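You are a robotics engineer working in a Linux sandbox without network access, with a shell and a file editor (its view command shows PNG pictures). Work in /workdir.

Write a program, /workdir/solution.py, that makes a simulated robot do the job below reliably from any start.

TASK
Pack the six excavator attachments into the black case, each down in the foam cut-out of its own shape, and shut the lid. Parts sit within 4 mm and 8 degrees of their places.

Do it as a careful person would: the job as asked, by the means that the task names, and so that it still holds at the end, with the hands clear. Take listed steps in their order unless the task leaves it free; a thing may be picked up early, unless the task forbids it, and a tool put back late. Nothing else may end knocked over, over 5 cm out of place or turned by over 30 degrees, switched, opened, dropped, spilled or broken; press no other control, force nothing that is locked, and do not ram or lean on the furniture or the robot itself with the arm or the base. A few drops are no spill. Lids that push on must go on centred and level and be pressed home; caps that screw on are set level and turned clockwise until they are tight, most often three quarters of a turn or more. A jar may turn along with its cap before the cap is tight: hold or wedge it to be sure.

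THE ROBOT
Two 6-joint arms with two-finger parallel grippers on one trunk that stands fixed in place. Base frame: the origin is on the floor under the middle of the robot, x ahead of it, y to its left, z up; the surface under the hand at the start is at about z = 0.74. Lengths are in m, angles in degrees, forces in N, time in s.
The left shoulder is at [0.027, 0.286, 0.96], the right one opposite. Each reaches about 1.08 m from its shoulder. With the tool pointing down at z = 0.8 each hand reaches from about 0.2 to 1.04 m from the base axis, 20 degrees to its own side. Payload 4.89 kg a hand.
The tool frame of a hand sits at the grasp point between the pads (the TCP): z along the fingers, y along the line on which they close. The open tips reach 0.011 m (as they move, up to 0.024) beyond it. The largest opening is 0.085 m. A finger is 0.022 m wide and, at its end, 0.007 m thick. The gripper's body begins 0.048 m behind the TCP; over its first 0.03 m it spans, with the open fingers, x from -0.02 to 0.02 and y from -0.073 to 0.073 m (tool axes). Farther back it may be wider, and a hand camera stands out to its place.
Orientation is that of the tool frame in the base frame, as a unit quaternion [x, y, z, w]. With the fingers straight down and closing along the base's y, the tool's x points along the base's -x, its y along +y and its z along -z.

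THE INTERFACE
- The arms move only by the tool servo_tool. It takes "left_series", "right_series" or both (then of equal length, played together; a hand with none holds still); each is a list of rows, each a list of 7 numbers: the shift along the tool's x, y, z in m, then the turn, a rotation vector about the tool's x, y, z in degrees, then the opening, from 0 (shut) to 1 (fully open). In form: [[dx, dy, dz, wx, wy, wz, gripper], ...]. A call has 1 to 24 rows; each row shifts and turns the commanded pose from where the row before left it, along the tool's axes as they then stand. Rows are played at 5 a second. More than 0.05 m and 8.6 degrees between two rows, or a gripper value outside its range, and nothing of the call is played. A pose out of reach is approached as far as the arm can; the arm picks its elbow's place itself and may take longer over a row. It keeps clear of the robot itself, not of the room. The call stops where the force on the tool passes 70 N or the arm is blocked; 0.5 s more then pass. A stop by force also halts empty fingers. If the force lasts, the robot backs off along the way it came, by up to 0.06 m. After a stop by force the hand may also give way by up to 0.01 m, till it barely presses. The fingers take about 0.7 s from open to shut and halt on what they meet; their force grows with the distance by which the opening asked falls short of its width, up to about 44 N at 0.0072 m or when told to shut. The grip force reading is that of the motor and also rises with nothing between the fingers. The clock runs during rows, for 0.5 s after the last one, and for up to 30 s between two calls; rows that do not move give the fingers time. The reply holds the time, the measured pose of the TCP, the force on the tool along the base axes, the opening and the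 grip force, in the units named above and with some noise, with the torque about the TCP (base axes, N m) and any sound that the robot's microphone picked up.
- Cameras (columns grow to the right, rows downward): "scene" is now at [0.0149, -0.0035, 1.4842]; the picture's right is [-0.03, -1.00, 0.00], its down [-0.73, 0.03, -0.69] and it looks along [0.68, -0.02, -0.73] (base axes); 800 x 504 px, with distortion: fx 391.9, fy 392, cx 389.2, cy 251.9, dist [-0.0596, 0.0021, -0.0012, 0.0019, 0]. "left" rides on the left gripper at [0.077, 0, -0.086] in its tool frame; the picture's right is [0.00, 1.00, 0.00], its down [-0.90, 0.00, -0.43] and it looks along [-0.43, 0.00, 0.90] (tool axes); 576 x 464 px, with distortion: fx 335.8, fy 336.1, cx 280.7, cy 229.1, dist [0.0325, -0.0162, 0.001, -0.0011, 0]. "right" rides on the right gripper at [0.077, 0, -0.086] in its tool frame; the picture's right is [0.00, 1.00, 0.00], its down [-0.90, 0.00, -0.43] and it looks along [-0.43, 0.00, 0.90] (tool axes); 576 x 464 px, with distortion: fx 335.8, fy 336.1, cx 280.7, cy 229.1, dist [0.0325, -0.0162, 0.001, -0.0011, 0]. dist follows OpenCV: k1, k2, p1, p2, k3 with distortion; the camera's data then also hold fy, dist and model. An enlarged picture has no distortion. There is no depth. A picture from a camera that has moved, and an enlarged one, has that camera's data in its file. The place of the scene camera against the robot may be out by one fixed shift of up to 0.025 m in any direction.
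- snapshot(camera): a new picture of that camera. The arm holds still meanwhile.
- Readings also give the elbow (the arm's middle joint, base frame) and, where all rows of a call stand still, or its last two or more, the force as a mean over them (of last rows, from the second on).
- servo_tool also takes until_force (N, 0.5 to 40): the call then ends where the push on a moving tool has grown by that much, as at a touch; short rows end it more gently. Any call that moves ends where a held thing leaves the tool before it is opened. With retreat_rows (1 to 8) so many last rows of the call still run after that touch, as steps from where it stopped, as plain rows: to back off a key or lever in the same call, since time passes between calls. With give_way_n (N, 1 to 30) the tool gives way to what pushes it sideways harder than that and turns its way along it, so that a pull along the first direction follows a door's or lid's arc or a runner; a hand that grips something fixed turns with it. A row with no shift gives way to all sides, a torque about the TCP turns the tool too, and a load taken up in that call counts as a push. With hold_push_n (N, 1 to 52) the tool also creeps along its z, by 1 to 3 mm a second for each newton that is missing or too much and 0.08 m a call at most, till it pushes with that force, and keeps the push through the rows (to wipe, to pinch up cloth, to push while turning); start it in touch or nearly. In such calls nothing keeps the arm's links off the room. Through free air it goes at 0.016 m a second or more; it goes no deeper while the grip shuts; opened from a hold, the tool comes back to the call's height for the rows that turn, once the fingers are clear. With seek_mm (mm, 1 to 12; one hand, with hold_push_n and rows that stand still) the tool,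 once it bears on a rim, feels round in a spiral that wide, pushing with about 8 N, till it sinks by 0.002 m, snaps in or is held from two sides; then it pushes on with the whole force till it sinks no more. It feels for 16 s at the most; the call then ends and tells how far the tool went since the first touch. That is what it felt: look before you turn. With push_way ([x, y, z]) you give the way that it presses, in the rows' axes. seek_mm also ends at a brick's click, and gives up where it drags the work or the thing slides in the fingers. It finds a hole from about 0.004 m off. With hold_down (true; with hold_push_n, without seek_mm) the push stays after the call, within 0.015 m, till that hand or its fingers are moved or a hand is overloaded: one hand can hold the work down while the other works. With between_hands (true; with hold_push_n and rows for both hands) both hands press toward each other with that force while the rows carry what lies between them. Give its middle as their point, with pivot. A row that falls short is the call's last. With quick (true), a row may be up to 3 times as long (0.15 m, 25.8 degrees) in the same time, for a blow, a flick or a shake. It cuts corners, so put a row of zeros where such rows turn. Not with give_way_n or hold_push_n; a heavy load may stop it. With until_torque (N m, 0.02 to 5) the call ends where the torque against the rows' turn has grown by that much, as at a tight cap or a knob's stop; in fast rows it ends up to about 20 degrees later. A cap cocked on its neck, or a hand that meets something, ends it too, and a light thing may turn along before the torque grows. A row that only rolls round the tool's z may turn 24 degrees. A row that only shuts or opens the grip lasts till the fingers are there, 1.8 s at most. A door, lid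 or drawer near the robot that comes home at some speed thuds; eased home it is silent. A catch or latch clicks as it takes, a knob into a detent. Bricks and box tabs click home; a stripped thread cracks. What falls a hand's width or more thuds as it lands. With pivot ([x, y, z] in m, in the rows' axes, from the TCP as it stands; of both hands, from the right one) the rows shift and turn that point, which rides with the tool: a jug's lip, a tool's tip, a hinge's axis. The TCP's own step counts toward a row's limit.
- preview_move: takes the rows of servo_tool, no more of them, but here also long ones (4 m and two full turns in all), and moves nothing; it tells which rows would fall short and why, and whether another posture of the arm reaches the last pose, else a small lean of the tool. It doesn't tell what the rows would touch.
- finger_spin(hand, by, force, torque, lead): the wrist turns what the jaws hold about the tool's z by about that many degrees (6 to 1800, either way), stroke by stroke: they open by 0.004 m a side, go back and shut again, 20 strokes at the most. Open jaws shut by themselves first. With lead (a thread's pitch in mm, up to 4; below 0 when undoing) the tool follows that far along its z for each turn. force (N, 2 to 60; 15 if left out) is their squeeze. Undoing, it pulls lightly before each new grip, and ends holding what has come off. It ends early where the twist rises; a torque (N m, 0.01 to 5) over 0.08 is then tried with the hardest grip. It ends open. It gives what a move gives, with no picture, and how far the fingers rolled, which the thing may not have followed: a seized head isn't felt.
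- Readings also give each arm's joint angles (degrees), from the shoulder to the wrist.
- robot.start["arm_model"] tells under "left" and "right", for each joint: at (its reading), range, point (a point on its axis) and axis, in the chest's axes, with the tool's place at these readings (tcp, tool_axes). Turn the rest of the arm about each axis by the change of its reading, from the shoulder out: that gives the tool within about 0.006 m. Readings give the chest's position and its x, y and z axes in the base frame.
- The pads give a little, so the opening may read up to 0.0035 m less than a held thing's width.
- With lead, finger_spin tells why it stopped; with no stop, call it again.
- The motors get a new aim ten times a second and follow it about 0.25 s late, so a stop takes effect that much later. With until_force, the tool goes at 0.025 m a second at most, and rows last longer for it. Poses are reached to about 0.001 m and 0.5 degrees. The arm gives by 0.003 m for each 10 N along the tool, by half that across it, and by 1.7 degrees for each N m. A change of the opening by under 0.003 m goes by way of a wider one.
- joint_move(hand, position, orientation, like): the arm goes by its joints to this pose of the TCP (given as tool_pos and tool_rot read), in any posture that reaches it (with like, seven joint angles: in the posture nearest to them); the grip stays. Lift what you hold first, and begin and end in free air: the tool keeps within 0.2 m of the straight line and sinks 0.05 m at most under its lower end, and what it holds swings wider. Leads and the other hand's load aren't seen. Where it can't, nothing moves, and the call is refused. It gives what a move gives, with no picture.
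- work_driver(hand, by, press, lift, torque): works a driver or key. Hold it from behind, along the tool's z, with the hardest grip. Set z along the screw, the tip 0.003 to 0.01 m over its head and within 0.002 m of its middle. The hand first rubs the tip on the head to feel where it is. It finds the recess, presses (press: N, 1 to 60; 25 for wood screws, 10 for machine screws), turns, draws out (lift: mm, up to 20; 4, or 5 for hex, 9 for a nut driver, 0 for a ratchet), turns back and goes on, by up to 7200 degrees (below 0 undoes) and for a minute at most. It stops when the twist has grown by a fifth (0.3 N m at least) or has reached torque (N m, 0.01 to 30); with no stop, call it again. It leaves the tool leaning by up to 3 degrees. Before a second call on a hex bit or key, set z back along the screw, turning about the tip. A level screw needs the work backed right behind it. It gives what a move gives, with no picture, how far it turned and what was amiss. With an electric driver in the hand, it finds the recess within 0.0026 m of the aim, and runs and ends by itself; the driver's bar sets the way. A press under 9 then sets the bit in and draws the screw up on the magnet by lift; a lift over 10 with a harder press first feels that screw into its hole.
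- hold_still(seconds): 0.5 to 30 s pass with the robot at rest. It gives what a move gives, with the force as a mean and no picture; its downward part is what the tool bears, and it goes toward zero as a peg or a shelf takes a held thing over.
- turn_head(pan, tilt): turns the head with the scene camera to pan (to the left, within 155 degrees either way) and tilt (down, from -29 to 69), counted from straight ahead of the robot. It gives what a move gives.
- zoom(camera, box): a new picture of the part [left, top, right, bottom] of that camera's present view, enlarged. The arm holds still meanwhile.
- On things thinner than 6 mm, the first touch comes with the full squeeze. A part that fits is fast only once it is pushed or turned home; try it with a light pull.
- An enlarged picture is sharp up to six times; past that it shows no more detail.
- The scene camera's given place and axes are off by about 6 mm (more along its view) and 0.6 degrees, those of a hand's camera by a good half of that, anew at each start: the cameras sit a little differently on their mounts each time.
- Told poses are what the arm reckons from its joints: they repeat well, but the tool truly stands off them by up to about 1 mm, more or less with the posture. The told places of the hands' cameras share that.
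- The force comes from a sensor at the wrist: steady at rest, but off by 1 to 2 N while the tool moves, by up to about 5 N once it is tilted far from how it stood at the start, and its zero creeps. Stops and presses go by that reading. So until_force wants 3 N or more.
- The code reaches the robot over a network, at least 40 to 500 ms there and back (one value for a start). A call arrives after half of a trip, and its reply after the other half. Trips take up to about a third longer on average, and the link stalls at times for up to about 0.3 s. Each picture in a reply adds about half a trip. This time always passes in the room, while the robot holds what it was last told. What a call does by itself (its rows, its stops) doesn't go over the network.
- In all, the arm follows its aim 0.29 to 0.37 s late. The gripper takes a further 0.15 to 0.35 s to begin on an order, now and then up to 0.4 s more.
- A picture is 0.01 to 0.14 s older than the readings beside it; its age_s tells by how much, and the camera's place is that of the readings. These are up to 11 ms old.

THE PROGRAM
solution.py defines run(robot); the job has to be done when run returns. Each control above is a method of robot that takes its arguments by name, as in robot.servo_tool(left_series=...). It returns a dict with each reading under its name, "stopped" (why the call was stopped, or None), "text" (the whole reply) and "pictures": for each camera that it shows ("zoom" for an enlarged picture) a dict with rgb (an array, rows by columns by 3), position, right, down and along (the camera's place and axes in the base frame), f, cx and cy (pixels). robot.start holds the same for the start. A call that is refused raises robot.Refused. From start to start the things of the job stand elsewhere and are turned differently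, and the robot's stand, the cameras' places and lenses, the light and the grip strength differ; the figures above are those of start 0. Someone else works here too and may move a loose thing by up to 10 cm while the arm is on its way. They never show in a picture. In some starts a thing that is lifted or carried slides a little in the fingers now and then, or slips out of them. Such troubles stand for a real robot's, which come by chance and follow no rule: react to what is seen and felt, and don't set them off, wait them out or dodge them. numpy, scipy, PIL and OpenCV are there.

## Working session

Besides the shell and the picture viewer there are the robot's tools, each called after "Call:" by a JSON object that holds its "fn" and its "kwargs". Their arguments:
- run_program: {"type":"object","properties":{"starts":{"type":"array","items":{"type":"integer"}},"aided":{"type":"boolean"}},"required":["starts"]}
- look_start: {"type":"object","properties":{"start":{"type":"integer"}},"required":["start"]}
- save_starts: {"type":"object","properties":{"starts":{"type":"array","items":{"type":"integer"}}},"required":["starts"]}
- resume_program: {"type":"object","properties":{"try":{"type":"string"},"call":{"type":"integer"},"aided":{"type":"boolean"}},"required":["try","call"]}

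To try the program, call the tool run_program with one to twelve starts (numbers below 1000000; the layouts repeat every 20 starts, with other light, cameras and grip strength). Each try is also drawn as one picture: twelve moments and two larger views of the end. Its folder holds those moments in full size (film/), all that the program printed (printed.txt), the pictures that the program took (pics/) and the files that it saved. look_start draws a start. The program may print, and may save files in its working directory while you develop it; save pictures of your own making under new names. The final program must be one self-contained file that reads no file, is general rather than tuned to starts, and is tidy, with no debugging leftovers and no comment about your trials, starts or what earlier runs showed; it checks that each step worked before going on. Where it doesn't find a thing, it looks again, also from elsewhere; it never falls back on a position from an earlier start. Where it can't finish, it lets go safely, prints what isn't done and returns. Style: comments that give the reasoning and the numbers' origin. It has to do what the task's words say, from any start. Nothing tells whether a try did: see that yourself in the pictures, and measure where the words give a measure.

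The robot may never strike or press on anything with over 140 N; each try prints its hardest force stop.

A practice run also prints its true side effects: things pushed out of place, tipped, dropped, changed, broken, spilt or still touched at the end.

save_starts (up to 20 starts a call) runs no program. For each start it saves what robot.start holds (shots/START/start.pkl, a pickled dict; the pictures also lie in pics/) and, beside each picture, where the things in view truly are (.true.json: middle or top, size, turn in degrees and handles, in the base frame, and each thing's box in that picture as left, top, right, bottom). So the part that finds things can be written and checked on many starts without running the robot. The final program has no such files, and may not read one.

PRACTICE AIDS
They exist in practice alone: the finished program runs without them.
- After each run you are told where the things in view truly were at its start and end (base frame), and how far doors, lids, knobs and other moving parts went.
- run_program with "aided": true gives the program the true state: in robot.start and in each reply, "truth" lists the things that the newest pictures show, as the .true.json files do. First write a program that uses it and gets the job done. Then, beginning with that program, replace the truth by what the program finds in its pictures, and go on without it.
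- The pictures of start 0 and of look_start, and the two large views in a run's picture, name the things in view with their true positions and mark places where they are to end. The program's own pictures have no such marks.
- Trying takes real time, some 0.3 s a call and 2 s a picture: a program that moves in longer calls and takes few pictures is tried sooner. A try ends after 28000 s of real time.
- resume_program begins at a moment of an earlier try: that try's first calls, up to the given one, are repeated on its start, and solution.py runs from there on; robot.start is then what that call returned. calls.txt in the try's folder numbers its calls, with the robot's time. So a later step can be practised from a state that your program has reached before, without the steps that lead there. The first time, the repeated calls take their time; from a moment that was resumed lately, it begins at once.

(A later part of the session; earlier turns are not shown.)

```bash
cd /workdir && sed -n 1,330p src/50_job.py
```

```text
# ------------------------------------------------------------------ the job

HIGH = 0.41  # over the table: the hands are then 13 cm above the open lid
STAND_OFF = 0.055  # from a grip back to where the hand looks at the part; the tips are over the tallest part
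REACH_IN, LET_GO = 14 * MM, 6 * MM  # how much wider than a part the fingers go round it and leave it
LEANS = (0, 5, -5, 10, -10, 15, -15, 20, -20, 25, -25, 30, -30)
# Where there is no room to come square on, the pads may meet a part askew: it rights itself as they close.
CANTS = (0, 4, -4, 8, -8)
# The tool tipped every way, up to where the gripper's body would meet the table.
TIPPED = np.array([turn("z", way) @ turn("y", tip) @ turn("z", -way) @ DOWN
                   for tip in (0, 20, 35, 45, 52, 58, 64, 70) for way in range(0, 360, 30)])
RELAY_COST = 7.0  # setting a part down to take it anew counts as much as a gap of 8 mm in place of 20
# Places from which a hand looks over its half of the table: x, y to its own side, height, lean to the middle.
LOOKOUTS = [(0.66, 0.34, HIGH, 0), (0.66, 0.17, HIGH, 10), (0.8, 0.33, 0.34, 12), (0.48, 0.2, HIGH, 0),
            (0.55, 0.48, HIGH, 0)]

# A way to move a part: the tool's poses at both ends, the part's pose in the tool, and whether it is
# only set down on the table, to be taken anew. Failures are counted under key.
Move = namedtuple("Move", "cost hand key width pick place held relay")


def lid_sweep(case, start, edge, slopes, swivel):
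    """Lid angles, tool poses and openings that take the lid down with an edge (0: front, 1 or -1: a side) loose
    between the fingers. One finger pushes it until its own weight takes over, at about 70 degrees; then it rests
    on the other's pad. slopes are the tool's angles to the lid when that is open, half shut and shut: at the end
    the lower pad is a ramp, which lets the edge down as it draws away. swivel brings the start within reach."""
    rests = np.array([(0, 0), (7.5, 0), (LIP[2] - LID_FRONT, LIP[4])]) * MM  # wall and lip: inwards, upwards
    if edge == 0:  # the lip lets the fingertip stay outside the case, and go on 4 mm past the end
        origin, last, depths = shift(y=LID_FRONT * MM), -1.1, ((3, 16), (-1 * MM, 15 * MM))
    else:  # the fingertip has to leave the gap when that is 7 mm
        origin, last = flat(edge * RIM_OUTSIDE[0] * MM, -0.17, 0, edge * 90), 2.4
        rests, depths = rests[:2], ((3, 6, 18), (5 * MM, 14 * MM, 22 * MM))
    # The last rows are 1 mm long, so that the lid comes home without a thud.
    angles = np.r_[np.arange(start, last + 11, -2.5), last + np.arange(10, 3, -1), last + np.linspace(3, 0, 13)]
    pads, needs = [], []  # the lower fingertip's frame, and the opening that the lid needs from there
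    for angle in angles:
        slope = np.radians(np.interp(angle, (last, 55, LID_OPEN), slopes[::-1]))
        aside = swivel * np.sin(np.radians(min(angle, 90))) ** 2
        along, across = np.array([np.cos(slope), -np.sin(slope)]), np.array([np.sin(slope), np.cos(slope)])
        top = np.array([0, LID_THICK * MM])
        under = (rests @ across).min() - np.interp(angle, (75, 90), (0, 4 * MM))
        depth = max(0, top @ along) + np.interp(angle, *depths)
        corner = depth + 11 * MM * abs(np.sin(np.radians(aside)))  # the deeper corner of a fingertip
        over = max(top @ across, (top[1] + corner * np.sin(slope)) / np.cos(slope))  # the top's edge or its face
        pad = frame(np.c_[(-1, 0, 0), (0, *across), (0, *along)], (0, *(along * depth + across * under)))
        pads.append(lid_frame(case, angle) @ origin @ pad @ turn("y", aside))
        needs.append(over - under + 6 * MM)
    outwards = -(case @ origin)[:3, 1]
    pads += [shift(*outwards * away) @ shift(z=-abs(edge) * min(away, 6 * MM)) @ pads[-1] for away in np.arange(1, 17) * MM]
    angles = np.r_[angles, np.zeros(16)].clip(0)
    # The opening changes once at most: small changes go by way of a wider one, which would drop the edge.
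    early, late = np.max(needs, where=angles[:len(needs)] >= min(start, 48), initial=0), max(needs)
    openings = np.where((angles > 58) & (late - early > 6 * MM), early, late)
    return angles, np.array([pad @ shift(0, o / 2, -tip_reach(o)) for pad, o in zip(pads, openings)]), openings


def nudged(tools, held):
    """Where the hand goes when it has let go of a part that stands on an edge: level, the way that the part's
    top has to go. If the part leans back on a finger, that pushes it over."""
    moved = tools.copy()
    moved[..., :2, 3] -= 0.03 * (tools @ held)[..., :2, 2]
    return moved


class Job:
    def __init__(self, robot):
        self.robot = robot
        self.hands = [Hand(robot, name) for name in HANDS]
        self.head = Camera("scene", robot.start["pictures"]["scene"])
        self.table_z, self.case, self.lid = TABLE_Z, None, LID_OPEN
        self.packed = {}  # the poses, in the case, of the parts that are down in it
        self.where = {}  # the poses of the other parts, as last seen
        self.trodden = []  # places where parts have lain: there is table under and between them
        self.trail = defaultdict(list)  # for each part, the places where it has lain or been carried
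        self.failures = Counter()  # of (part, hand, grip)

    # -------------------------------------------------------------- what stands where

    def things(self, but=None, packed=True):
        """(pose, shape) of the lid and of the parts."""
        poses = {**self.where, **{name: self.case @ pose for name, pose in self.packed.items() if packed}}
        return [(lid_frame(self.case, self.lid), LID)] + [
            (poses[p.name], p.shape) for p in PARTS if p.name in poses and p is not but]

    def obstacles(self, hand, but=None, lid=True):
        """What hand has to keep off. With None for hand, the other arm is left out: it will make way."""
        other = [(np.eye(4), h.boxes()) for h in self.hands if hand not in (h, None)]
        if self.case is None:  # then anything up to the lid's height may be anywhere
            return Obstacles(self.table_z + 0.27, other)
        return Obstacles(self.table_z, other + [(self.case, BASE_BOXES)]
                         + [(lid_frame(self.case, self.lid), LID_BOXES)] * lid
                         + [(pose, shape.prisms) for pose, shape in self.things(but)[1:]])

    def ground(self):
        """What must be table: all between the case and the places where parts have lain, and behind the case.
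        The table's near edge may run right in front of them."""
        return ConvexHull([*self.trodden, *(pose[:2, 3] for pose in self.where.values()),
                           *carry(self.case, BASE.corners)[:, :2], *(self.case[:2, 3] + rect(0.3, 0.45, -0.3, 0.3))])

    def hazard(self, ground, points):
        """How bad it is to lose a part at these places; 1 low over open table. Near the ground's edge it may
        fall off the table, from high up it bounces far, and on the case's rim it topples."""
        height = np.maximum(0, points[..., 2] - self.table_z - 0.08)
        return (1 + 12 * np.logaddexp(0, beyond(ground, points) / 0.017) + 100 * height
                + 2 * (np.abs(off_case(self.case, points)) < 0.025))

    def space(self, hand, but=None, load=None):
        return Space(hand.arm, self.obstacles(hand, but), hand.opening, load)

    def rest(self, hand):
        """Takes a hand up and out to its own side."""
        pose = flat(0.42, 0.56 * hand.side, self.table_z + HIGH, -45 * hand.side) @ DOWN
        if apart(hand.pose, pose)[0] > 0.02:
            hand.travel(pose, self.space(hand), 0.03)

    def make_way(self, hand):
        for other in self.hands:
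            if other is not hand:
                self.rest(other)

    # -------------------------------------------------------------- looking

    def head_view(self):
        corners = [(*(WORK_MIDDLE + (WORK_HALF - 0.06) * s), self.table_z + z)
                   for s in itertools.product((1, -1), repeat=2) for z in (0, 0.05)]
        picture = self.robot.zoom(camera="scene", box=self.head.box(np.eye(4), corners))["pictures"]["zoom"]
        return View(picture, self.head)

    def table_views(self):
        """Pictures of the table from one place after another, for as long as they are asked for."""
        yield self.head_view()
        for x, y, height, lean in LOOKOUTS:
            for hand in self.hands:
                pose = flat(x, y * hand.side, self.table_z + height, -90 * hand.side) @ DOWN @ turn("y", -lean)
                if y < 0.3 or self.case is not None:
                    self.make_way(hand)
                space = self.space(hand)
                if space.room(pose)[0] > 0.025:
                    hand.travel(pose, space, 0.03)
                    yield hand.look()

    def views_of(self, points, distances):
        """Pictures of these points: up to three from each hand, the nearer first, with as many of them in
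        sight and the hand turned as many ways as can be."""
        middle, blockers = points.mean(0), self.things()[:1]
        for hand in sorted(self.hands, key=lambda h: np.linalg.norm(h.pose[:3, 3] - middle)):
            space, fingers, best = Space(hand.arm, self.obstacles(None), hand.opening), finger_shape(hand.opening), {}
            for yaw, lean, distance in itertools.product(range(-150, 151, 30), (0, 15, -15), distances):
                tool = turn("z", yaw) @ DOWN @ turn("y", lean)
                # The points go a little above the picture's middle, clear of the fingers.
                tool[:3, 3] = middle - carry(tool @ hand.camera.mount, (0, -0.12 * distance, distance))
                if space.room(tool)[0] > 0.04:
                    pixels = hand.camera.pixels(tool, points)
                    shown = ((pixels > 0) & (pixels < hand.camera.size)).all(1) & ~hidden(
                        points, (tool @ hand.camera.mount)[:3, 3], blockers + [(tool, fingers)])
                    if yaw not in best or shown.mean() - 0.3 * distance > best[yaw][0]:
                        best[yaw] = shown.mean() - 0.3 * distance, tool

            def merit(yaws):
                return 2 * min(best[yaw][0] for yaw in yaws) - abs(np.exp(1j * np.radians(yaws)).mean())
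            for yaw in sorted(max(itertools.combinations(best, min(3, len(best))), key=merit) if best else (),
                              key=lambda yaw: yaw * hand.side):
                self.make_way(hand)
                hand.travel(best[yaw][1], self.space(hand), 0.035)
                yield hand.look(middle + 1.5 * (points - middle))

    def case_views(self):
        grid = itertools.product(np.linspace(-0.14, 0.14, 9), np.linspace(-0.09, 0.09, 7), [FOAM * MM])
        return self.views_of(carry(self.case, list(grid)), (0.29, 0.36))

    def case_in(self, view, near=None):
        result = find_case(view, Foam(self.packed), self.table_z, near)
        return result.pose if result.support > 0.55 and result.seen > 200 else None

    def follow_case(self, view, guess, blockers=()):
        """The case's pose as a close picture shows it. It is light and may have been nudged."""
        result = fit([view], Foam(self.packed), guess, spread((1.5, 1.5, 0.5), (0.1, 0.1, 0.5)), 3 * MM,
                     [*self.things(packed=False), *blockers])
        if result.support < 0.58 or apart(result.pose, guess)[0] > 4 * MM:
            raise Setback("the case is not where it was")
        if apart(result.pose, self.case)[0] > 2 * MM:  # less may be the arm's own error
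            self.case = level(result.pose, self.table_z)
        return result.pose

    def survey(self):
        """Finds the case, measures it and the cameras' places, and notes the parts that were in sight."""
        for hand in self.hands:
            hand.move(shift(z=max(0.0, self.table_z + HIGH - hand.pose[2, 3])) @ hand.aim)
        views, cases = [], []
        for view in self.table_views():
            views.append(view)
            cases.append(self.case_in(view))
            if len(views) >= 3 and any(case is not None for case in cases):
                break
        else:
            raise Setback("the open case was not found")
        self.case = level([case for case in cases if case is not None][-1], self.table_z)
        sightings = []
        for view in self.case_views():
            case = self.case_in(view, self.case)
            if case is not None:
                sightings.append((view, fit([view], Foam(self.packed), case, spread(5, 2), 2 * MM, self.things()).pose))
        # If the case was moved meanwhile, only the later pictures count.
        sightings = [(view, pose) for view, pose in sightings if apart(pose, sightings[-1][1])[0] < 0.02]
        if len(sightings) < 3:
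            raise Setback("the case could not be measured")
        self.case = calibrate(sightings, self.table_z)
        self.table_z = self.case[2, 3]
        if cases[0] is not None:
            self.head.fix = inv(views[0].told) @ self.case @ inv(cases[0]) @ views[0].pose
        for part in PARTS:
            finds = [find for find in (self.sight(view, part) for view in views) if find]
            if finds:
                self.where[part.name] = max(finds, key=lambda f: f.merit).pose

    def sight(self, view, part, middle=WORK_MIDDLE, half=WORK_HALF):
        """The part as this picture shows it standing upright, or None."""
        lid = self.things()[:1]
        finds = [find_part(view, part, place, self.case, lid)[0] for place in blobs(view, part, self.case, lid, middle, half)[:4]]
        finds = [f for f in finds if f.merit > 1.0 and f.support > 0.55 and tilt_of(f.pose) < 15]
        return max(finds, key=lambda f: f.merit, default=None)

    def inspect(self, part, place):
        """Looks closely at a place for the part, however it may lie. A wrong pose may fit one picture, but not three."""
        around = np.r_[ring(*place, part.shape.radius + 0.015), ring(*place, 0.02)]
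        views = list(itertools.islice(self.views_of(np.insert(around, 2, self.table_z + 0.025, 1), (0.2, 0.26)), 3))
        lid = self.things()[:1]
        finds = [(find.merit, find.pose) for view in views for spot in blobs(view, part, self.case, lid, place, 0.11)[:2]
                 for find in find_part(view, part, spot, self.case, lid, any_way=True) if find.merit > 0.8]
        fits = [refine(views, part, pose, self.case, self.things()) for _, pose in leading(finds, 8, 10, 0.008)]
        best = max(fits, key=lambda f: f.support - tilt_of(f.pose) / 2500, default=None)
        if best and best.support > 0.55:
            self.where[part.name] = best.pose

    def lost(self):
        return [part for part in PARTS if part.name not in self.packed and part.name not in self.where]

    def search(self):
        """Looks from place after place until it is known where every part is. A part that fell may have
        toppled, so patches of its colour are looked at closely, if within a bounce or a roll of its trail."""
        tried = defaultdict(list)
        for view in itertools.chain(self.table_views(), self.case_views()):
            for part in self.lost():
                find = self.sight(view, part)
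                if find and (find.merit > 1.15 or not self.trail[part.name]):
                    self.where[part.name] = find.pose
                    continue
                places = blobs(view, part, self.case, self.things()[:1], WORK_MIDDLE, WORK_HALF)
                for place in sorted(places, key=lambda p: nearest(p, self.trail[part.name])):
                    if part in self.lost() and nearest(place, self.trail[part.name]) < 0.16 and nearest(place, tried[part.name]) > 0.04:
                        tried[part.name].append(place)
                        self.inspect(part, place)
            if not self.lost():
                return

    def seated(self, view, case, part):
        """The part's pose in the case if the picture shows it down in its cut-out, within the 4 mm and 8 degrees
        asked for; else None. An empty cut-out has much the same edges, so the colour counts too."""
        seat, blockers = case @ part.seat, self.things(part) + [(case, BASE)]
        result = fit([view], part.shape, seat, spread(1.5, (2, 2, 3)), 3 * MM, blockers)
        likeness, _ = Clues(view, part, seat[:2, 3], case, self.things()[:1]).judge(result.pose)
        distance, angle = apart(result.pose, seat)
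        if (result.support + 0.3 * likeness > 0.75 and distance < 3.2 * MM
                and (tilt_of(result.pose) if part.name == "magnet" else angle) < 6):
            return inv(case) @ fit([view], part.shape, seat, spread((1, 1, 0.1), (0.1, 0.1, 2)), 2.5 * MM, blockers).pose
        return None

    def review(self):
        """Looks where the case stands now and which parts are down in it."""
        confirmed, seen = {}, False
        for view in self.case_views():
            case = self.case_in(view, self.case)
            if case is not None:
                with suppress(Setback):
                    case, seen = self.follow_case(view, level(case, self.table_z)), True
                    poses = {part.name: self.seated(view, case, part) for part in PARTS if part.name not in self.where}
                    confirmed.update({name: pose for name, pose in poses.items() if pose is not None})
            if seen and confirmed.keys() >= self.packed.keys():
                break
        if not seen:
            raise Setback("the case is not where it was")
        self.packed = confirmed

    # -------------------------------------------------------------- choosing a move

    def rate(self, part, pose, taking, cants=(0,)):
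        """For each hand, grip, flip and lean: the tool's pose to take the part from pose or to leave it
        there, and how awkward that is."""
        obstacles, tools, costs = self.obstacles(None, part), [], []
        for hand, grip in itertools.product(self.hands, part.grips):
            space = Space(hand.arm, obstacles, grip.width * MM + (REACH_IN if taking else LET_GO))
            grips = np.array([grip_frame(grip, flip, lean) for flip in (0, 180) for lean in LEANS])
            tips = shift(z=tip_reach(grip.width * MM))
            at = np.array([pose @ turn("z", t) @ grips @ tips @ turn("x", cant) @ inv(tips) for t in part.turns for cant in cants])
            stages = [at, shift(z=0.02) @ at, at @ shift(z=-STAND_OFF) if taking else shift(z=0.04) @ at]
            cost = space.strain(stages).max(0) + 1.2 * np.abs(np.resize(cants, (len(at), 1)))
            best = cost.argmin(0), np.arange(len(grips))
            tools += list(at[best])
            costs += list(cost[best])
        return np.array(tools), np.array(costs)

    def bias(self, hand, pick):
        """A hand keeps to its own side, and to where it already stands."""
        distance, angle = apart(pick @ shift(z=-STAND_OFF), hand.pose)
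        return 2 - 4 * hand.side * pick[1, 3] - 2 * (distance < 0.03 and angle < 12)

    def spots(self, part):
        """Places on free table, where both hands reach well, at which the part could be set down."""
        grid = np.array(list(itertools.product(np.arange(0.4, 0.9, 0.02), np.arange(-0.5, 0.5, 0.02))))
        grid = grid[beyond(self.ground(), grid) < 0]
        # A ball on the table stands for the part; it keeps 25 mm from other things, for the fingers.
        obstacles = self.obstacles(None, part)
        obstacles.table_z = 0.0
        grid = grid[obstacles.room(np.c_[grid, np.tile((self.table_z + 0.03, part.shape.radius + 0.025), (len(grid), 1))]) > 0]
        return [place for _, place in leading([(-abs(y) - max(x, 0.55), shift(x, y, self.table_z)) for x, y in grid], 8, distance=0.08)]

    def level_moves(self, part):
        """The best move to the cut-out, and, if that is awkward, moves to spots from which it goes better."""
        holds = list(itertools.product(self.hands, part.grips, (0, 180), LEANS))
        keys = [(part.name, hand.name, grip) for hand, grip, _, _ in holds]
        # Leaning pads touch less of the part.
        own = np.array([grip.penalty + lean ** 2 / 150 + 4 * self.failures[key] for key, (_, grip, _, lean) in zip(keys, holds)])
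        picks, to_pick = self.rate(part, self.where[part.name], True, CANTS)
        to_pick += own + [self.bias(hand, pick) for (hand, *_), pick in zip(holds, picks)]
        if np.isinf(to_pick).all():
            return []

        def best(places, costs, relay):
```

```bash
cd /workdir && sed -n 331,643p src/50_job.py
```

```text
            k = costs.argmin()
            hand, grip, flip, lean = holds[k]
            return Move(costs[k], hand, keys[k], grip.width * MM, picks[k], places[k], inv(grip_frame(grip, flip, lean)), relay)
        places, to_place = self.rate(part, self.case @ part.seat, False)
        moves = [best(places, to_pick + to_place, False)]
        if moves[0].cost > to_pick.min() + (own + to_place).min() + RELAY_COST:
            for spot, yaw in itertools.product(self.spots(part), np.arange(0, 360 / len(part.turns), 45)):
                tools, at_spot = self.rate(part, spot @ turn("z", yaw), True)
                moves.append(best(tools, to_pick + at_spot + RELAY_COST + (own + at_spot + to_place).min(), True))
        return moves

    def turning_moves(self, part):
        """Moves for a part that has toppled: it is gripped as it lies, turned as far towards upright as the
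        hand can go, and let go on its edge so that it tips the rest of the way."""
        pose, obstacles, table = self.where[part.name], self.obstacles(None, part), Obstacles(self.table_z, [])
        directions, landing = landings(part.shape)
        options = []
        for k, (tool, width, penalty) in enumerate(grips_all_round(part)):
            pick = pose @ tool
            if tilt_of(pick) < 105:
                continue
            parts = TIPPED @ inv(tool)
            tools = TIPPED.copy()
            tools[:, 2, 3] = self.table_z - (part.shape.corners @ parts[:, 2, :3].T + parts[:, 2, 3]).min(0)
            gaps = table.room(placed(tools, hand_balls(width + LET_GO)))
            # It has to land as planned from 7 degrees all round: those are the eight nearest directions.
            costs = np.where((gaps[:, :FINGER_BALLS].min(1) > 2 * MM) & (gaps[:, FINGER_BALLS:].min(1) > 9 * MM),
                             landing[directions.query(-parts[:, 2, :3], 8)[1]].max(1), np.inf)
            for hand in self.hands:
                key = part.name, hand.name, k
                to_pick = Space(hand.arm, obstacles, width + REACH_IN).strain([pick, shift(z=0.02) @ pick, pick @ shift(z=-STAND_OFF)])
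                to_pick = 0.6 * to_pick.max() + penalty + 6 * self.failures[key] + self.bias(hand, pick) + 2 * RELAY_COST
                options += [Move(to_pick + costs[i], hand, key, width, pick, tools[i], inv(tool), True) for i in costs.argsort()[:3]]
        headings = np.array([spot @ shift(z=-self.table_z) @ turn("z", yaw) for spot in self.spots(part) for yaw in range(0, 360, 30)])
        moves = []
        for move in sorted(options, key=lambda m: m.cost)[:60 * bool(len(headings))]:
            places = headings @ move.place
            stages = [places, nudged(places, move.held), nudged(places, move.held) @ shift(z=-STAND_OFF)]
            costs = Space(move.hand.arm, obstacles, move.width + LET_GO).strain(stages).max(0)
            costs = 0.6 * costs + [3 * distance + angle / 90 for distance, angle in (apart(place, move.pick) for place in places)]
            moves.append(move._replace(cost=move.cost + costs.min(), place=places[costs.argmin()]))
        return moves

    def choose(self, part):
        moves = self.level_moves(part)
        if not moves or (tilt_of(self.where[part.name]) > 15 and min(move.cost for move in moves) > 25):
            moves += self.turning_moves(part)
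        move = min(moves, key=lambda m: m.cost, default=None)
        if move is None or np.isinf(move.cost):
            raise Setback(f"no hand has room to take the {part.name} to its place")
        return move

    # -------------------------------------------------------------- one part

    def find_again(self, view, part):
        """Brings the poses of the part and of its neighbours up to date from a close picture."""
        known = self.where.pop(part.name)
        self.trail[part.name].append(known[:2, 3])
        result = refine([view], part, known, self.case, self.things())
        for other in PARTS:
            if other.name not in self.packed and (other is not part or result.support < 0.7):
                find = self.sight(view, other, known[:2, 3], 0.2)
                if find and (find.support > result.support if other is part else find.merit > 1.15):
                    self.where[other.name] = find.pose
        if part.name not in self.where:
            if result.support < 0.58:
                raise Setback(f"the {part.name} is not where it was")
            self.where[part.name] = result.pose

    def take(self, part):
        """Grips the part. It may have been moved meanwhile, so it is found anew from just above."""
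        seen_by = None
        for _ in range(6):
            move = self.choose(part)
            hand, above = move.hand, move.pick @ shift(z=-STAND_OFF)
            distance, angle = apart(hand.pose, above)
            self.make_way(hand)
            if abs(hand.asked - move.width - REACH_IN) > 1 * MM:
                hand.fingers(move.width + REACH_IN)
            hand.travel(above, self.space(hand))
            if seen_by is hand and distance < 0.03 and angle < 15:
                break
            self.find_again(hand.look(), part)
            seen_by = hand
        else:
            raise Setback(f"the {part.name} keeps changing its place")
        pose = self.where[part.name]
        if hand.move(move.pick, until_force=6):
            result = fit([hand.look()], part.shape, pose, spread((3, 3, 1.5), (1, 1, 3)), 3 * MM, self.things(part) + [(self.case, BASE)])
            if result.support > 0.5 and apart(result.pose, pose)[0] < 3.5 * MM:
                hand.fingers(0.0)
                # The pads give by up to 3.5 mm.
                if -5 * MM < hand.opening - move.width < 3 * MM:
                    self.trodden.append(self.where.pop(part.name)[:2, 3])
                    return move
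                hand.fingers(move.width + REACH_IN)
        self.failures[move.key] += 0.3
        hand.move(above)
        raise Setback(f"the {part.name} could not be gripped")

    def hold_in(self, view, hand, part, held):
        """The part's pose in the tool. It can slide between the pads and swing about the line through them."""
        pads = hand.pose @ shift(z=tip_reach(hand.opening) - 6 * MM)

        def trial(pose, change=np.eye(4)):
            return fit([view], part.shape, pads @ change @ inv(pads) @ pose, spread((3, 0.7, 2), (0.7, 4, 2)), 3 * MM,
                       self.things(), pads)
        best = trial(hand.pose @ held)
        if best.support < 0.7:
            changes = [shift(x * MM, 0, z * MM) @ turn("y", swing)
                       for x, z, swing in itertools.product((-10, -5, 0, 5, 10), (-5, 0, 5), range(-24, 25, 8))]
            changes += [turn(axis, angle) for axis in "xz" for angle in (-8, -4, 4, 8)]
            best = trial(max((trial(hand.pose @ held, change) for change in changes), key=lambda f: f.support).pose)
        if best.support < 0.55:
            raise Setback(f"the {part.name} does not sit in the fingers as it was taken")
        return inv(hand.pose) @ best.pose

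    def bring(self, hand, part, held, goal):
        """Lifts the part and carries it to just over the goal, no higher than the things around it ask for."""
        space = self.space(hand, load=(held, part.shape))
        tools = np.array([shift(z=lift) @ goal @ inv(held) for lift in np.arange(0.026, 0.08, 0.004)])
        lifted, over = shift(z=0.02) @ hand.aim, tools[np.argmax(np.minimum(space.room(tools), 0.013))]
        corners = Route(space, lifted, over, 0.013, partial(self.hazard, self.ground())).corners()
        if not hand.move(lifted, 0.01) or not hand.holding():
            raise Setback(f"the {part.name} could not be lifted")
        hand.follow(corners, 0.03)

    def insert(self, part, move):
        """Lowers the held part into its cut-out. Part and foam are measured in one picture, so that
        the errors of the arm and of the camera's place drop out."""
        hand, held = move.hand, move.held
        seat = inv(self.case) @ move.place @ held
        self.bring(hand, part, held, self.case @ seat)
        over = shift(z=(FOAM - FLOOR + 5) * MM)
        # If it lands on the foam, it is tried again a little to each side.
        offsets = [(0, 0), (0, 0), (1, 0), (-1, 0), (0, 1), (0, -1)]
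        for _ in range(12):
            view = hand.look()
            held = self.hold_in(view, hand, part, held)
            goal = self.follow_case(view, self.case, [(hand.pose @ held, part.shape)]) @ seat
            tool = goal @ shift(*np.array(offsets[0]) * 1.2 * MM) @ inv(held)
            fingers, rest, spare, _ = self.space(hand).gaps([tool, over @ tool])
            if fingers.min() < -2 * MM or rest.min() < 3 * MM or spare.min() < 1 * MM:
                raise Setback(f"the {part.name} has slid too far in the fingers")
            distance, angle = apart(hand.pose, over @ tool)
            if not hand.move(over @ tool, 0.01, until_force=5):
                break
            if distance > 4 * MM or angle > 3:
                continue
            # Rows of 1.5 mm keep the push small: the arm stops 0.3 s late.
            hand.move(shift(z=-1.5 * MM) @ tool, 1.5 * MM, until_force=5)
            if (hand.pose @ held)[2, 3] - goal[2, 3] < 4 * MM or not hand.holding():
                return
            hand.move(over @ tool, 0.01)
            offsets.pop(0)
            if not offsets:
                break
        raise Setback(f"the {part.name} does not go into its cut-out")

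    def set_down(self, hand, part, held):
        """Lowers the part until it touches, and lets go."""
        if hand.holding():
            foot = carry(hand.pose @ held, part.shape.corners)[:, 2].min()
            hand.move(shift(z=self.table_z - foot - 2 * MM) @ hand.aim, 2 * MM, until_force=5)
        if hand.holding():
            pose = hand.pose @ held
            self.where[part.name] = level(pose, self.table_z) if tilt_of(pose) < 60 else pose
            hand.fingers(hand.opening + 2 * MM + LET_GO)
            if tilt_of(pose) > 15:
                hand.move(nudged(hand.aim, held), 4 * MM, until_force=5)
        hand.move(hand.aim @ shift(z=-STAND_OFF), 0.008)

    def put_aside(self, hand, part, held):
        """Sets the part down on the nearest free spot; where it is, if there is no way to one."""
        goals = [spot @ turn("z", yaw) for spot in self.spots(part) for yaw in range(0, 360, 30)]
        space = Space(hand.arm, self.obstacles(hand), hand.opening + LET_GO)
        costs = [space.strain(goal @ inv(held)) + np.dot(apart(goal, hand.pose @ held), (20, 1 / 60)) for goal in goals]
        if np.isfinite(costs).any():
            with suppress(Setback):
                self.bring(hand, part, held, goals[np.argmin(costs)])
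        self.set_down(hand, part, held)

    def pack(self, part):
        """One move of a part: into its cut-out, or to a better spot."""
        move = self.take(part)
        hand, first = move.hand, len(move.hand.track)
        try:
            if move.relay:
                self.failures[move.key] += 0.5  # should the part end up as it was, another way is tried
                self.bring(hand, part, move.held, move.place @ move.held)
                return self.set_down(hand, part, move.held)
            self.insert(part, move)
        except Setback:
            if not hand.holding():
                hand.move(shift(z=0.04) @ hand.aim)
                raise Setback(f"the {part.name} slipped out") from None
            self.failures[move.key] += 1
            self.put_aside(hand, part, move.held)
            raise
        finally:
            self.trail[part.name] += hand.track[first:]
        if hand.holding():
            hand.fingers(hand.opening + 2 * MM + LET_GO)
        hand.move(shift(z=0.04) @ hand.aim, 0.015)
        view = hand.look()
        pose = self.seated(view, self.follow_case(view, self.case, [(self.case @ part.seat, part.shape)]), part)
        if pose is None:
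            raise Setback(f"the {part.name} is not down in its cut-out")
        self.packed[part.name] = pose

    def pack_all(self):
        """Packs the parts in their order, which leaves the fingers most room. One that is lost or lies on
        the case comes first; one that keeps giving trouble waits until the others have had their turn."""
        def rank(part):
            urgent = part in self.lost() or off_case(self.case, carry(self.where[part.name], part.shape.corners)).min() < 0
            return tries[part.name] // 4 - urgent
        tries, unsure = Counter(), False
        while max(tries.values(), default=0) < 16:
            waiting = [part for part in PARTS if part.name not in self.packed]
            try:
                if unsure or not waiting:
                    tries["review"] += 0.5
                    self.review()
                    unsure = False
                    if len(self.packed) == len(PARTS):
                        return
                    continue
                part = min(waiting, key=rank)
                tries[part.name] += 1
                if part in self.lost():
                    self.search()
                    tries[part.name] += 4 * (part in self.lost())  # three searches in vain are enough
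                else:
                    self.pack(part)
            except Setback as setback:
                print("Setback:", setback)
                unsure = bool(self.lost()) or "case" in str(setback)
        raise Setback("the tries are used up")

    # -------------------------------------------------------------- the lid

    def lid_sweeps(self):
        """The sweeps that an arm can make, the plainest first."""
        kinds = [(0, (first, 0, last), swivel) for last in (55, 59, 48) for first in (0, -20, -35) for swivel in (0, 25, -25)]
        kinds += [(edge, (first, middle, last), -edge * swivel) for last in (45, 52, 35)
                  for first, middle in ((0, 0), (20, 20), (32, 32), (41, 41), (-15, 0)) for swivel in (40, 55, 20) for edge in (1, -1)]
        obstacles, lid = self.obstacles(None, lid=False), Obstacles(-1.0, [(np.eye(4), LID_BOXES)])
        for kind in kinds:
            angles, sweep, openings = lid_sweep(self.case, self.lid, *kind)
            if openings[-1] > FULL_OPENING:
                continue
            to_lid = np.array([inv(lid_frame(self.case, angle)) for angle in angles])
            found = []
            for hand, flip in itertools.product(self.hands, (0, 180)):
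                tools = sweep @ turn("z", flip)
                path = np.r_[[tools[0] @ shift(z=-0.045)], tools]
                fingers, rest, spare, roll = Space(hand.arm, obstacles, openings[-1]).gaps(path)
                if spare.min() > 0.01 and rest.min() > 9 * MM and fingers.min() > -3 * MM:
                    bodies = [np.r_[placed(T @ tool[None], hand_balls(opening)[FINGER_BALLS:])[0], placed(T[None], links)[0]]
                              for T, tool, opening, links in zip(to_lid, tools, openings, hand.arm.solve(tools)[2])]
                    if lid.room(np.array(bodies)).min() > 0:
                        found.append((np.abs(roll).max() / 900 - spare.min(), hand, tools))
            if found:
                yield (*min(found, key=lambda f: f[0])[1:], openings, angles)

    def measure_lid(self):
        for view in self.case_views():
            angle, support = lid_angle(view, self.case, np.arange(0, LID_OPEN + 1, 2.5))
            if support > 0.55:
                self.lid = angle
                return
        raise Setback("the lid could not be seen")

    def shut_lid(self):
        if self.lid > 60:  # lower than that it sinks by itself
            hand, tools, openings, angles = next(self.lid_sweeps(), (None,) * 4)
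            if hand is None:
                raise Setback("no hand can follow the lid")
            self.make_way(hand)
            hand.fingers(openings[0])
            hand.travel(tools[0] @ shift(z=-0.045), self.space(hand))
            if hand.move(tools[0], until_force=6):
                hand.play(tools[1:], openings[1:], until_force=20)
            reached = angles[np.argmin([apart(hand.pose, tool)[0] for tool in tools])]
            self.lid = reached if reached > 65 else 0.0
            hand.fingers(FULL_OPENING)
            hand.move(hand.aim @ shift(z=-0.05))
        self.measure_lid()
        if self.lid > 1.0:  # 4 mm at the front edge
            raise Setback(f"the lid stands {self.lid:.0f} degrees open")


def attempt(step, tries=3):
    """Whether a step works within a few tries."""
    for _ in range(tries):
        try:
            step()
            return True
        except Setback as setback:
            print("Setback:", setback)
    return False


def run(robot):
    job = Job(robot)
    done = attempt(job.survey) and attempt(job.pack_all, 1) and attempt(job.shut_lid)
    for hand in job.hands:
        attempt(lambda: job.rest(hand))
    if done:
        print("All six parts are packed and the lid is shut.")
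    else:
        print("Not done:", *(f"the {part.name} is not packed;" for part in PARTS if part.name not in job.packed),
              "the lid is not shut.")
```

```bash
cd /workdir && cat dev/lib.py dev/debug.py dev/build.sh dev/tr.sh dev/inject.py dev/a4.py; ls; ls runs 2>/dev/null | tail -30
```

```text
import glob,time,pickle,re,json,sys
for f in sorted(glob.glob('src/*.py'))+['dev/layouts.py','dev/mont.py']: exec(open(f).read())
class R: pass
def setup(i):
    case,P,s=layout(i%20); r=R(); r.start=s; j=Job(r); j.case=case; j.where=dict(P)
    for h in j.hands: h.pose=h.aim=flat(0.42,0.56*h.side,.74+HIGH,-45*h.side)@DOWN
    return j
def load(run): return pickle.load(open(f'runs/{run}/views.pkl','rb'))
def val(text,key): return np.array(json.loads(re.search(re.escape(key)+r': (\[.*\])',text).group(1)))
def reading(d,n,h):
    t=[l for l in d['log'] if l[1]==n][0][3]
    return frame(Rotation.from_quat(val(t,h+'_tool_rot')).as_matrix(),val(t,h+'_tool_pos')),val(t,h+'_joint angles'),val(t,h+'_elbow'),t
def mkview(v,cams=None):
    pic=dict(v['pic'],rgb=cv2.imdecode(v['png'],1)); c=R(); c.fix=v['fix']; c.name=v['cam']
    return View(pic,c,[(v['tool'],finger_shape(v['opening']))] if v['tool'] is not None else [])
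def overlay(view,items,im=None):
    im=view.rgb.copy() if im is None else im
    for pose,shape,col in items:
        pts=visible_edges(view.pose[:3,3],shape,pose,view.own)[0]
        px,ok=view.pixels(carry(inv(view.pose)@pose,pts))
        for p in px[ok]: cv2.circle(im,tuple(np.round(p).astype(int)),1,col,-1) if im.shape[1]>700 else im.__setitem__((int(round(p[1])),int(round(p[0]))),col)
    return im
PART={p.name:p for p in PARTS}


# ================================================================== development harness
import pickle as _pk, time as _tm, traceback as _tb
_NAMES={'breaker':'breaker attachment','bucket':'trench bucket','ripper':'ripper attachment','compactor':'plate compactor','magnet':'lifting magnet','coupler':'quick coupler'}
_LOG=[]; _TXT=[]; _TRUTH={}; _T=[0.0]; _VIEWS=[]; _N=[0]
def _say(*a): _TXT.append(f"[{_N[0]:3d} {_T[0]:6.1f}] "+' '.join(str(x) for x in a))
def _p(T): return f"({T[0,3]*1000:.1f} {T[1,3]*1000:.1f} {T[2,3]*1000:.1f} yaw {yaw_of(T):.1f} tilt {min(tilt_of(T),180-tilt_of(T)):.1f})"
def _d(T): v=untwist(T); return '['+' '.join(f"{a:.1f}" for a in np.r_[v[:3]*1000,np.degrees(v[3:])])+']'
class _Robot:
    def __init__(s,r): s.r=r; s.start=r.start; s.Refused=r.Refused
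    def __getattr__(s,n):
        f=getattr(s.r,n)
        def g(**k):
            r=f(**k); _N[0]+=1; _T[0]=r.get('t',_T[0])
            for t in r.get('truth') or []:
                if isinstance(t,dict): _TRUTH[t['name']]=t
            if n=='servo_tool':
                h='left' if 'left_series' in k else 'right'
                extra=[l[:110] for l in r['text'].split('\n') if 'heard' in l or 'leant' in l or 'out of reach' in l]
                _say('   servo',h,len(k[h+'_series']),'uf',k.get('until_force'),'pos',r[h+'_tool_pos'],'F',r[h+'_ft_force'],'op',r[h+'_opening'],r[h+'_grip_force'],str(r['stopped'] or '')[:75],extra or '')
                _LOG.append(('servo',_N[0],k,r['text']))
            return r
        return g
_vi=View.__init__
def _view_init(self,picture,camera,own=()):
    _vi(self,picture,camera,own); self.id=len(_VIEWS); self.fits=[]
    _VIEWS.append(dict(call=_N[0],pic={k:v for k,v in picture.items() if k!='rgb'},png=cv2.imencode('.png',picture['rgb'])[1],cam=camera.name,fix=camera.fix,
        tool=own[0][0] if own else None,opening=_JOB[0].hands[HANDS.index(camera.name)].opening if own else None,truth=dict(_TRUTH),fits=self.fits,
        case=_JOB[0].case,where=dict(_JOB[0].where),packed=dict(_JOB[0].packed)))
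    _say('view',self.id,camera.name)
View.__init__=_view_init
_fit=fit
def fit(views,shape,guess,*a,**k):
    r=_fit(views,shape,guess,*a,**k); view=views[0]
    name=next((p.name for p in PARTS if p.shape is shape),'lid' if shape is LID else 'foam')
    view.fits.append((name,guess,r.pose,r.support,r.seen))
    import sys; who=sys._getframe(1).f_code.co_name
    if who not in('<listcomp>','<genexpr>','find_part','trial','refine','find_case','follow_case'): _say('  fit',who,name,f"sup {r.support:.2f} n {r.seen}",_p(r.pose),'moved',_d(inv(guess)@r.pose))
    return r
def _truth(name):
    t=_TRUTH.get(_NAMES.get(name,name)); return t and (t['centre'],t.get('yaw'),t.get('tilt'),t.get('now'))
def _wrap(cls,name,after):
    f=getattr(cls,name)
    def g(self,*a,**k):
        r=f(self,*a,**k); after(self,r,*a); return r
    setattr(cls,name,g)
_wrap(Job,'survey',lambda s,r:_say('SURVEY case',_p(s.case),_truth('attachment case'),[_d(c.fix) for c in(s.hands[0].camera,s.hands[1].camera,s.head)],{k:_p(v) for k,v in s.where.items()}))
_wrap(Job,'sight',lambda s,r,v,p,*a:r and _say('  sight',v.id,p.name,_p(r.pose),f"{r.merit:.2f}/{r.support:.2f}",_truth(p.name)))
_wrap(Job,'choose',lambda s,r,p,*a:_say('CHOOSE',p.name,r and (r.hand.name,p.grips.index(r.key[2]) if r.key[2] in p.grips else f'T{r.key[2]} w{r.width*1000:.0f} to {tilt_of(r.place@r.held):.0f}',round(float(r.cost),1),_p(r.pick),_p(r.place),r.relay)))
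_wrap(Job,'hold_in',lambda s,r,v,h,p,held:_say('  hold change',_d(r@inv(held)),'n',len(v.fits),'sup',round(max(f[3] for f in v.fits),2)))
_wrap(Job,'follow_case',lambda s,r,v,*b:_say('  follow',_d(inv(s.case)@r),'n',sum(f[0]=='foam' for f in v.fits),'sup',round(max(f[3] for f in v.fits if f[0]=='foam'),2)))
_wrap(Job,'insert',lambda s,r,p,m:_say('INSERTED',p.name,'tool z',round(m.hand.pose[2,3]*1000,1),'nominal',round(m.place[2,3]*1000,1)))
_wrap(Job,'seated',lambda s,r,v,c,p:_say('SEATED',p.name,r is not None and _d(inv(p.seat)@r),_truth(p.name),'goal',_p(s.case@p.seat)))
def _w(s,p): return p.name in s.where and (_p(s.where[p.name]),round(tilt_of(s.where[p.name])),np.round(carry(s.where[p.name],p.shape.middle)*1000).tolist())
_wrap(Job,'inspect',lambda s,r,p,pl:_say('INSPECT',p.name,np.round(pl,3),_w(s,p),_truth(p.name)))
_wrap(Job,'find_again',lambda s,r,v,p:_say('  AGAIN',p.name,_w(s,p),_truth(p.name)))
_wrap(Route,'corners',lambda s,r:s.hazard and _say('  ROUTE n',len(r),'cost',round(s.total(r),1),'top',round(r[:,2].max()*1000)))
_JOB=[None]; _ji=Job.__init__
def _job_init(self,robot): _JOB[0]=self; _ji(self,robot)
Job.__init__=_job_init
_print=print
def print(*a): _say('PRINT',*a); _print(f"[{_N[0]}]",*a)
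_run=run
def run(robot):
    t=_tm.time()
    try: _run(_Robot(robot))
    except Exception: _say(_tb.format_exc()); _print(_tb.format_exc()[-900:])
    open('trace.txt','w').write('\n'.join(_TXT)); _pk.dump(dict(views=_VIEWS,log=_LOG),open('views.pkl','wb'))
    _print('real',round(_tm.time()-t),'cpu',round(_tm.process_time()))
#!/bin/bash
cd /workdir
if [ "$1" = final ]; then cat src/*.py > solution.py; else cat src/*.py dev/debug.py $1 > solution.py; fi
python3 -m py_compile solution.py && wc -l solution.py
#!/bin/bash
awk -v a=$2 -v b=$3 '{s=substr($0,2,3)+0; if(s>=a&&s<=b)print}' /workdir/runs/$1/trace.txt | cut -c1-${4:-190}


# drops some parts in mid carry
_RNG=[None]; _LEFT=[3]; _DONE=Counter(); _PART=[None]
_bring=Job.bring; _follow=Hand.follow
def bring(self,hand,part,held,goal):
    _PART[0]=part,held
    try: return _bring(self,hand,part,held,goal)
    finally: _PART[0]=None
Job.bring=bring
def follow(hand,corners,step):
    job=_JOB[0]
    if _PART[0] is None: return _follow(hand,corners,step)
    part,held=_PART[0]
    if _RNG[0] is None: _RNG[0]=np.random.default_rng(int(job.case[0,3]*1e8))
    rng=_RNG[0]; q=through(np.repeat(corners,2,0)[1:-1],step,8); w=job.hazard(job.ground(),q[:,:3])
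    if _LEFT[0] and not _DONE[part.name] and rng.random()<(.95 if w.max()>8 else .45):
        T=from_chart(q); k=rng.choice(len(T),p=w/w.sum()); o=hand.opening+.012; a=max(0,k-2)
        if a: hand.play(T[:a])
        if hand.holding():
            _LEFT[0]-=1; _DONE[part.name]+=1; R=T[a:k+2]
            hand.play(R,[o]*len(R)); hand.move(shift(z=.03)@hand.aim); hand.fingers(0.); hand.look(); job.head_view(); t=_TRUTH.get(_NAMES[part.name])
            print('DROP',part.name,'haz',round(w[k]),np.round(carry(inv(job.case),(T[k]@held)[:3,3])*1000),'->',t and (np.round(carry(inv(job.case),t['centre'])*1000).tolist(),'tilt',t['tilt']))
        raise Setback('stopped')
    return _follow(hand,corners,step)
Hand.follow=follow
exec(open('dev/lib.py').read())
import os
def mode(t):
    t=t[(t[:,2]>4.3)]
    if len(t)<10: return np.zeros(3),0,0
    n=cKDTree(t[:,:2]).query_ball_point(t[:,:2],.04,return_length=True); w=np.linalg.norm(t[:,:2]-t[n.argmax(),:2],axis=1)<.06
    return np.median(t[w],0),round(w.mean(),2),w.sum()
np.set_printoptions(precision=2,suppress=True,linewidth=200,floatmode='fixed',sign=' ')
g=np.array(list(itertools.product(np.arange(.55,.95,.008),np.arange(-.45,.45,.008),[.74])))
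for i in sorted(map(int,os.listdir('shots'))):
    s=pickle.load(open(f'shots/{i}/start.pkl','rb')); out=[]
    for c in('scene','left','right'):
        cam=R(); cam.fix=np.eye(4); v=View(s['pictures'][c],cam); px,ok=v.pixels(carry(inv(v.pose),g)); px=px[ok].astype(int)
        t=tones(cv2.blur(v.rgb,(5,5))[px[:,1],px[:,0]]); m=mode(t); out.append(f"{m[0]} {m[1]:.2f} {m[2]:4d} {'!' if np.abs(v.wood-m[0])[:2].max()>.05 else ' '}")
    print(f'{i:3d}',*out)
__pycache__
dev
pics
runs
shots
solution.py
src
src_v1
src_v2
src_v3
start0
tmp
008_start8
008_start9
009_start10
009_start11
009_start3
009_start4
009_start5
009_start9
010_start0
010_start1
010_start16
010_start19
011_start1
012_start1
013_start0
013_start1
013_start12
013_start2
013_start4
013_start5
014_start0
014_start13
014_start18
014_start3
014_start6
014_start9
015_start42
015_start47
015_start48
015_start58
```

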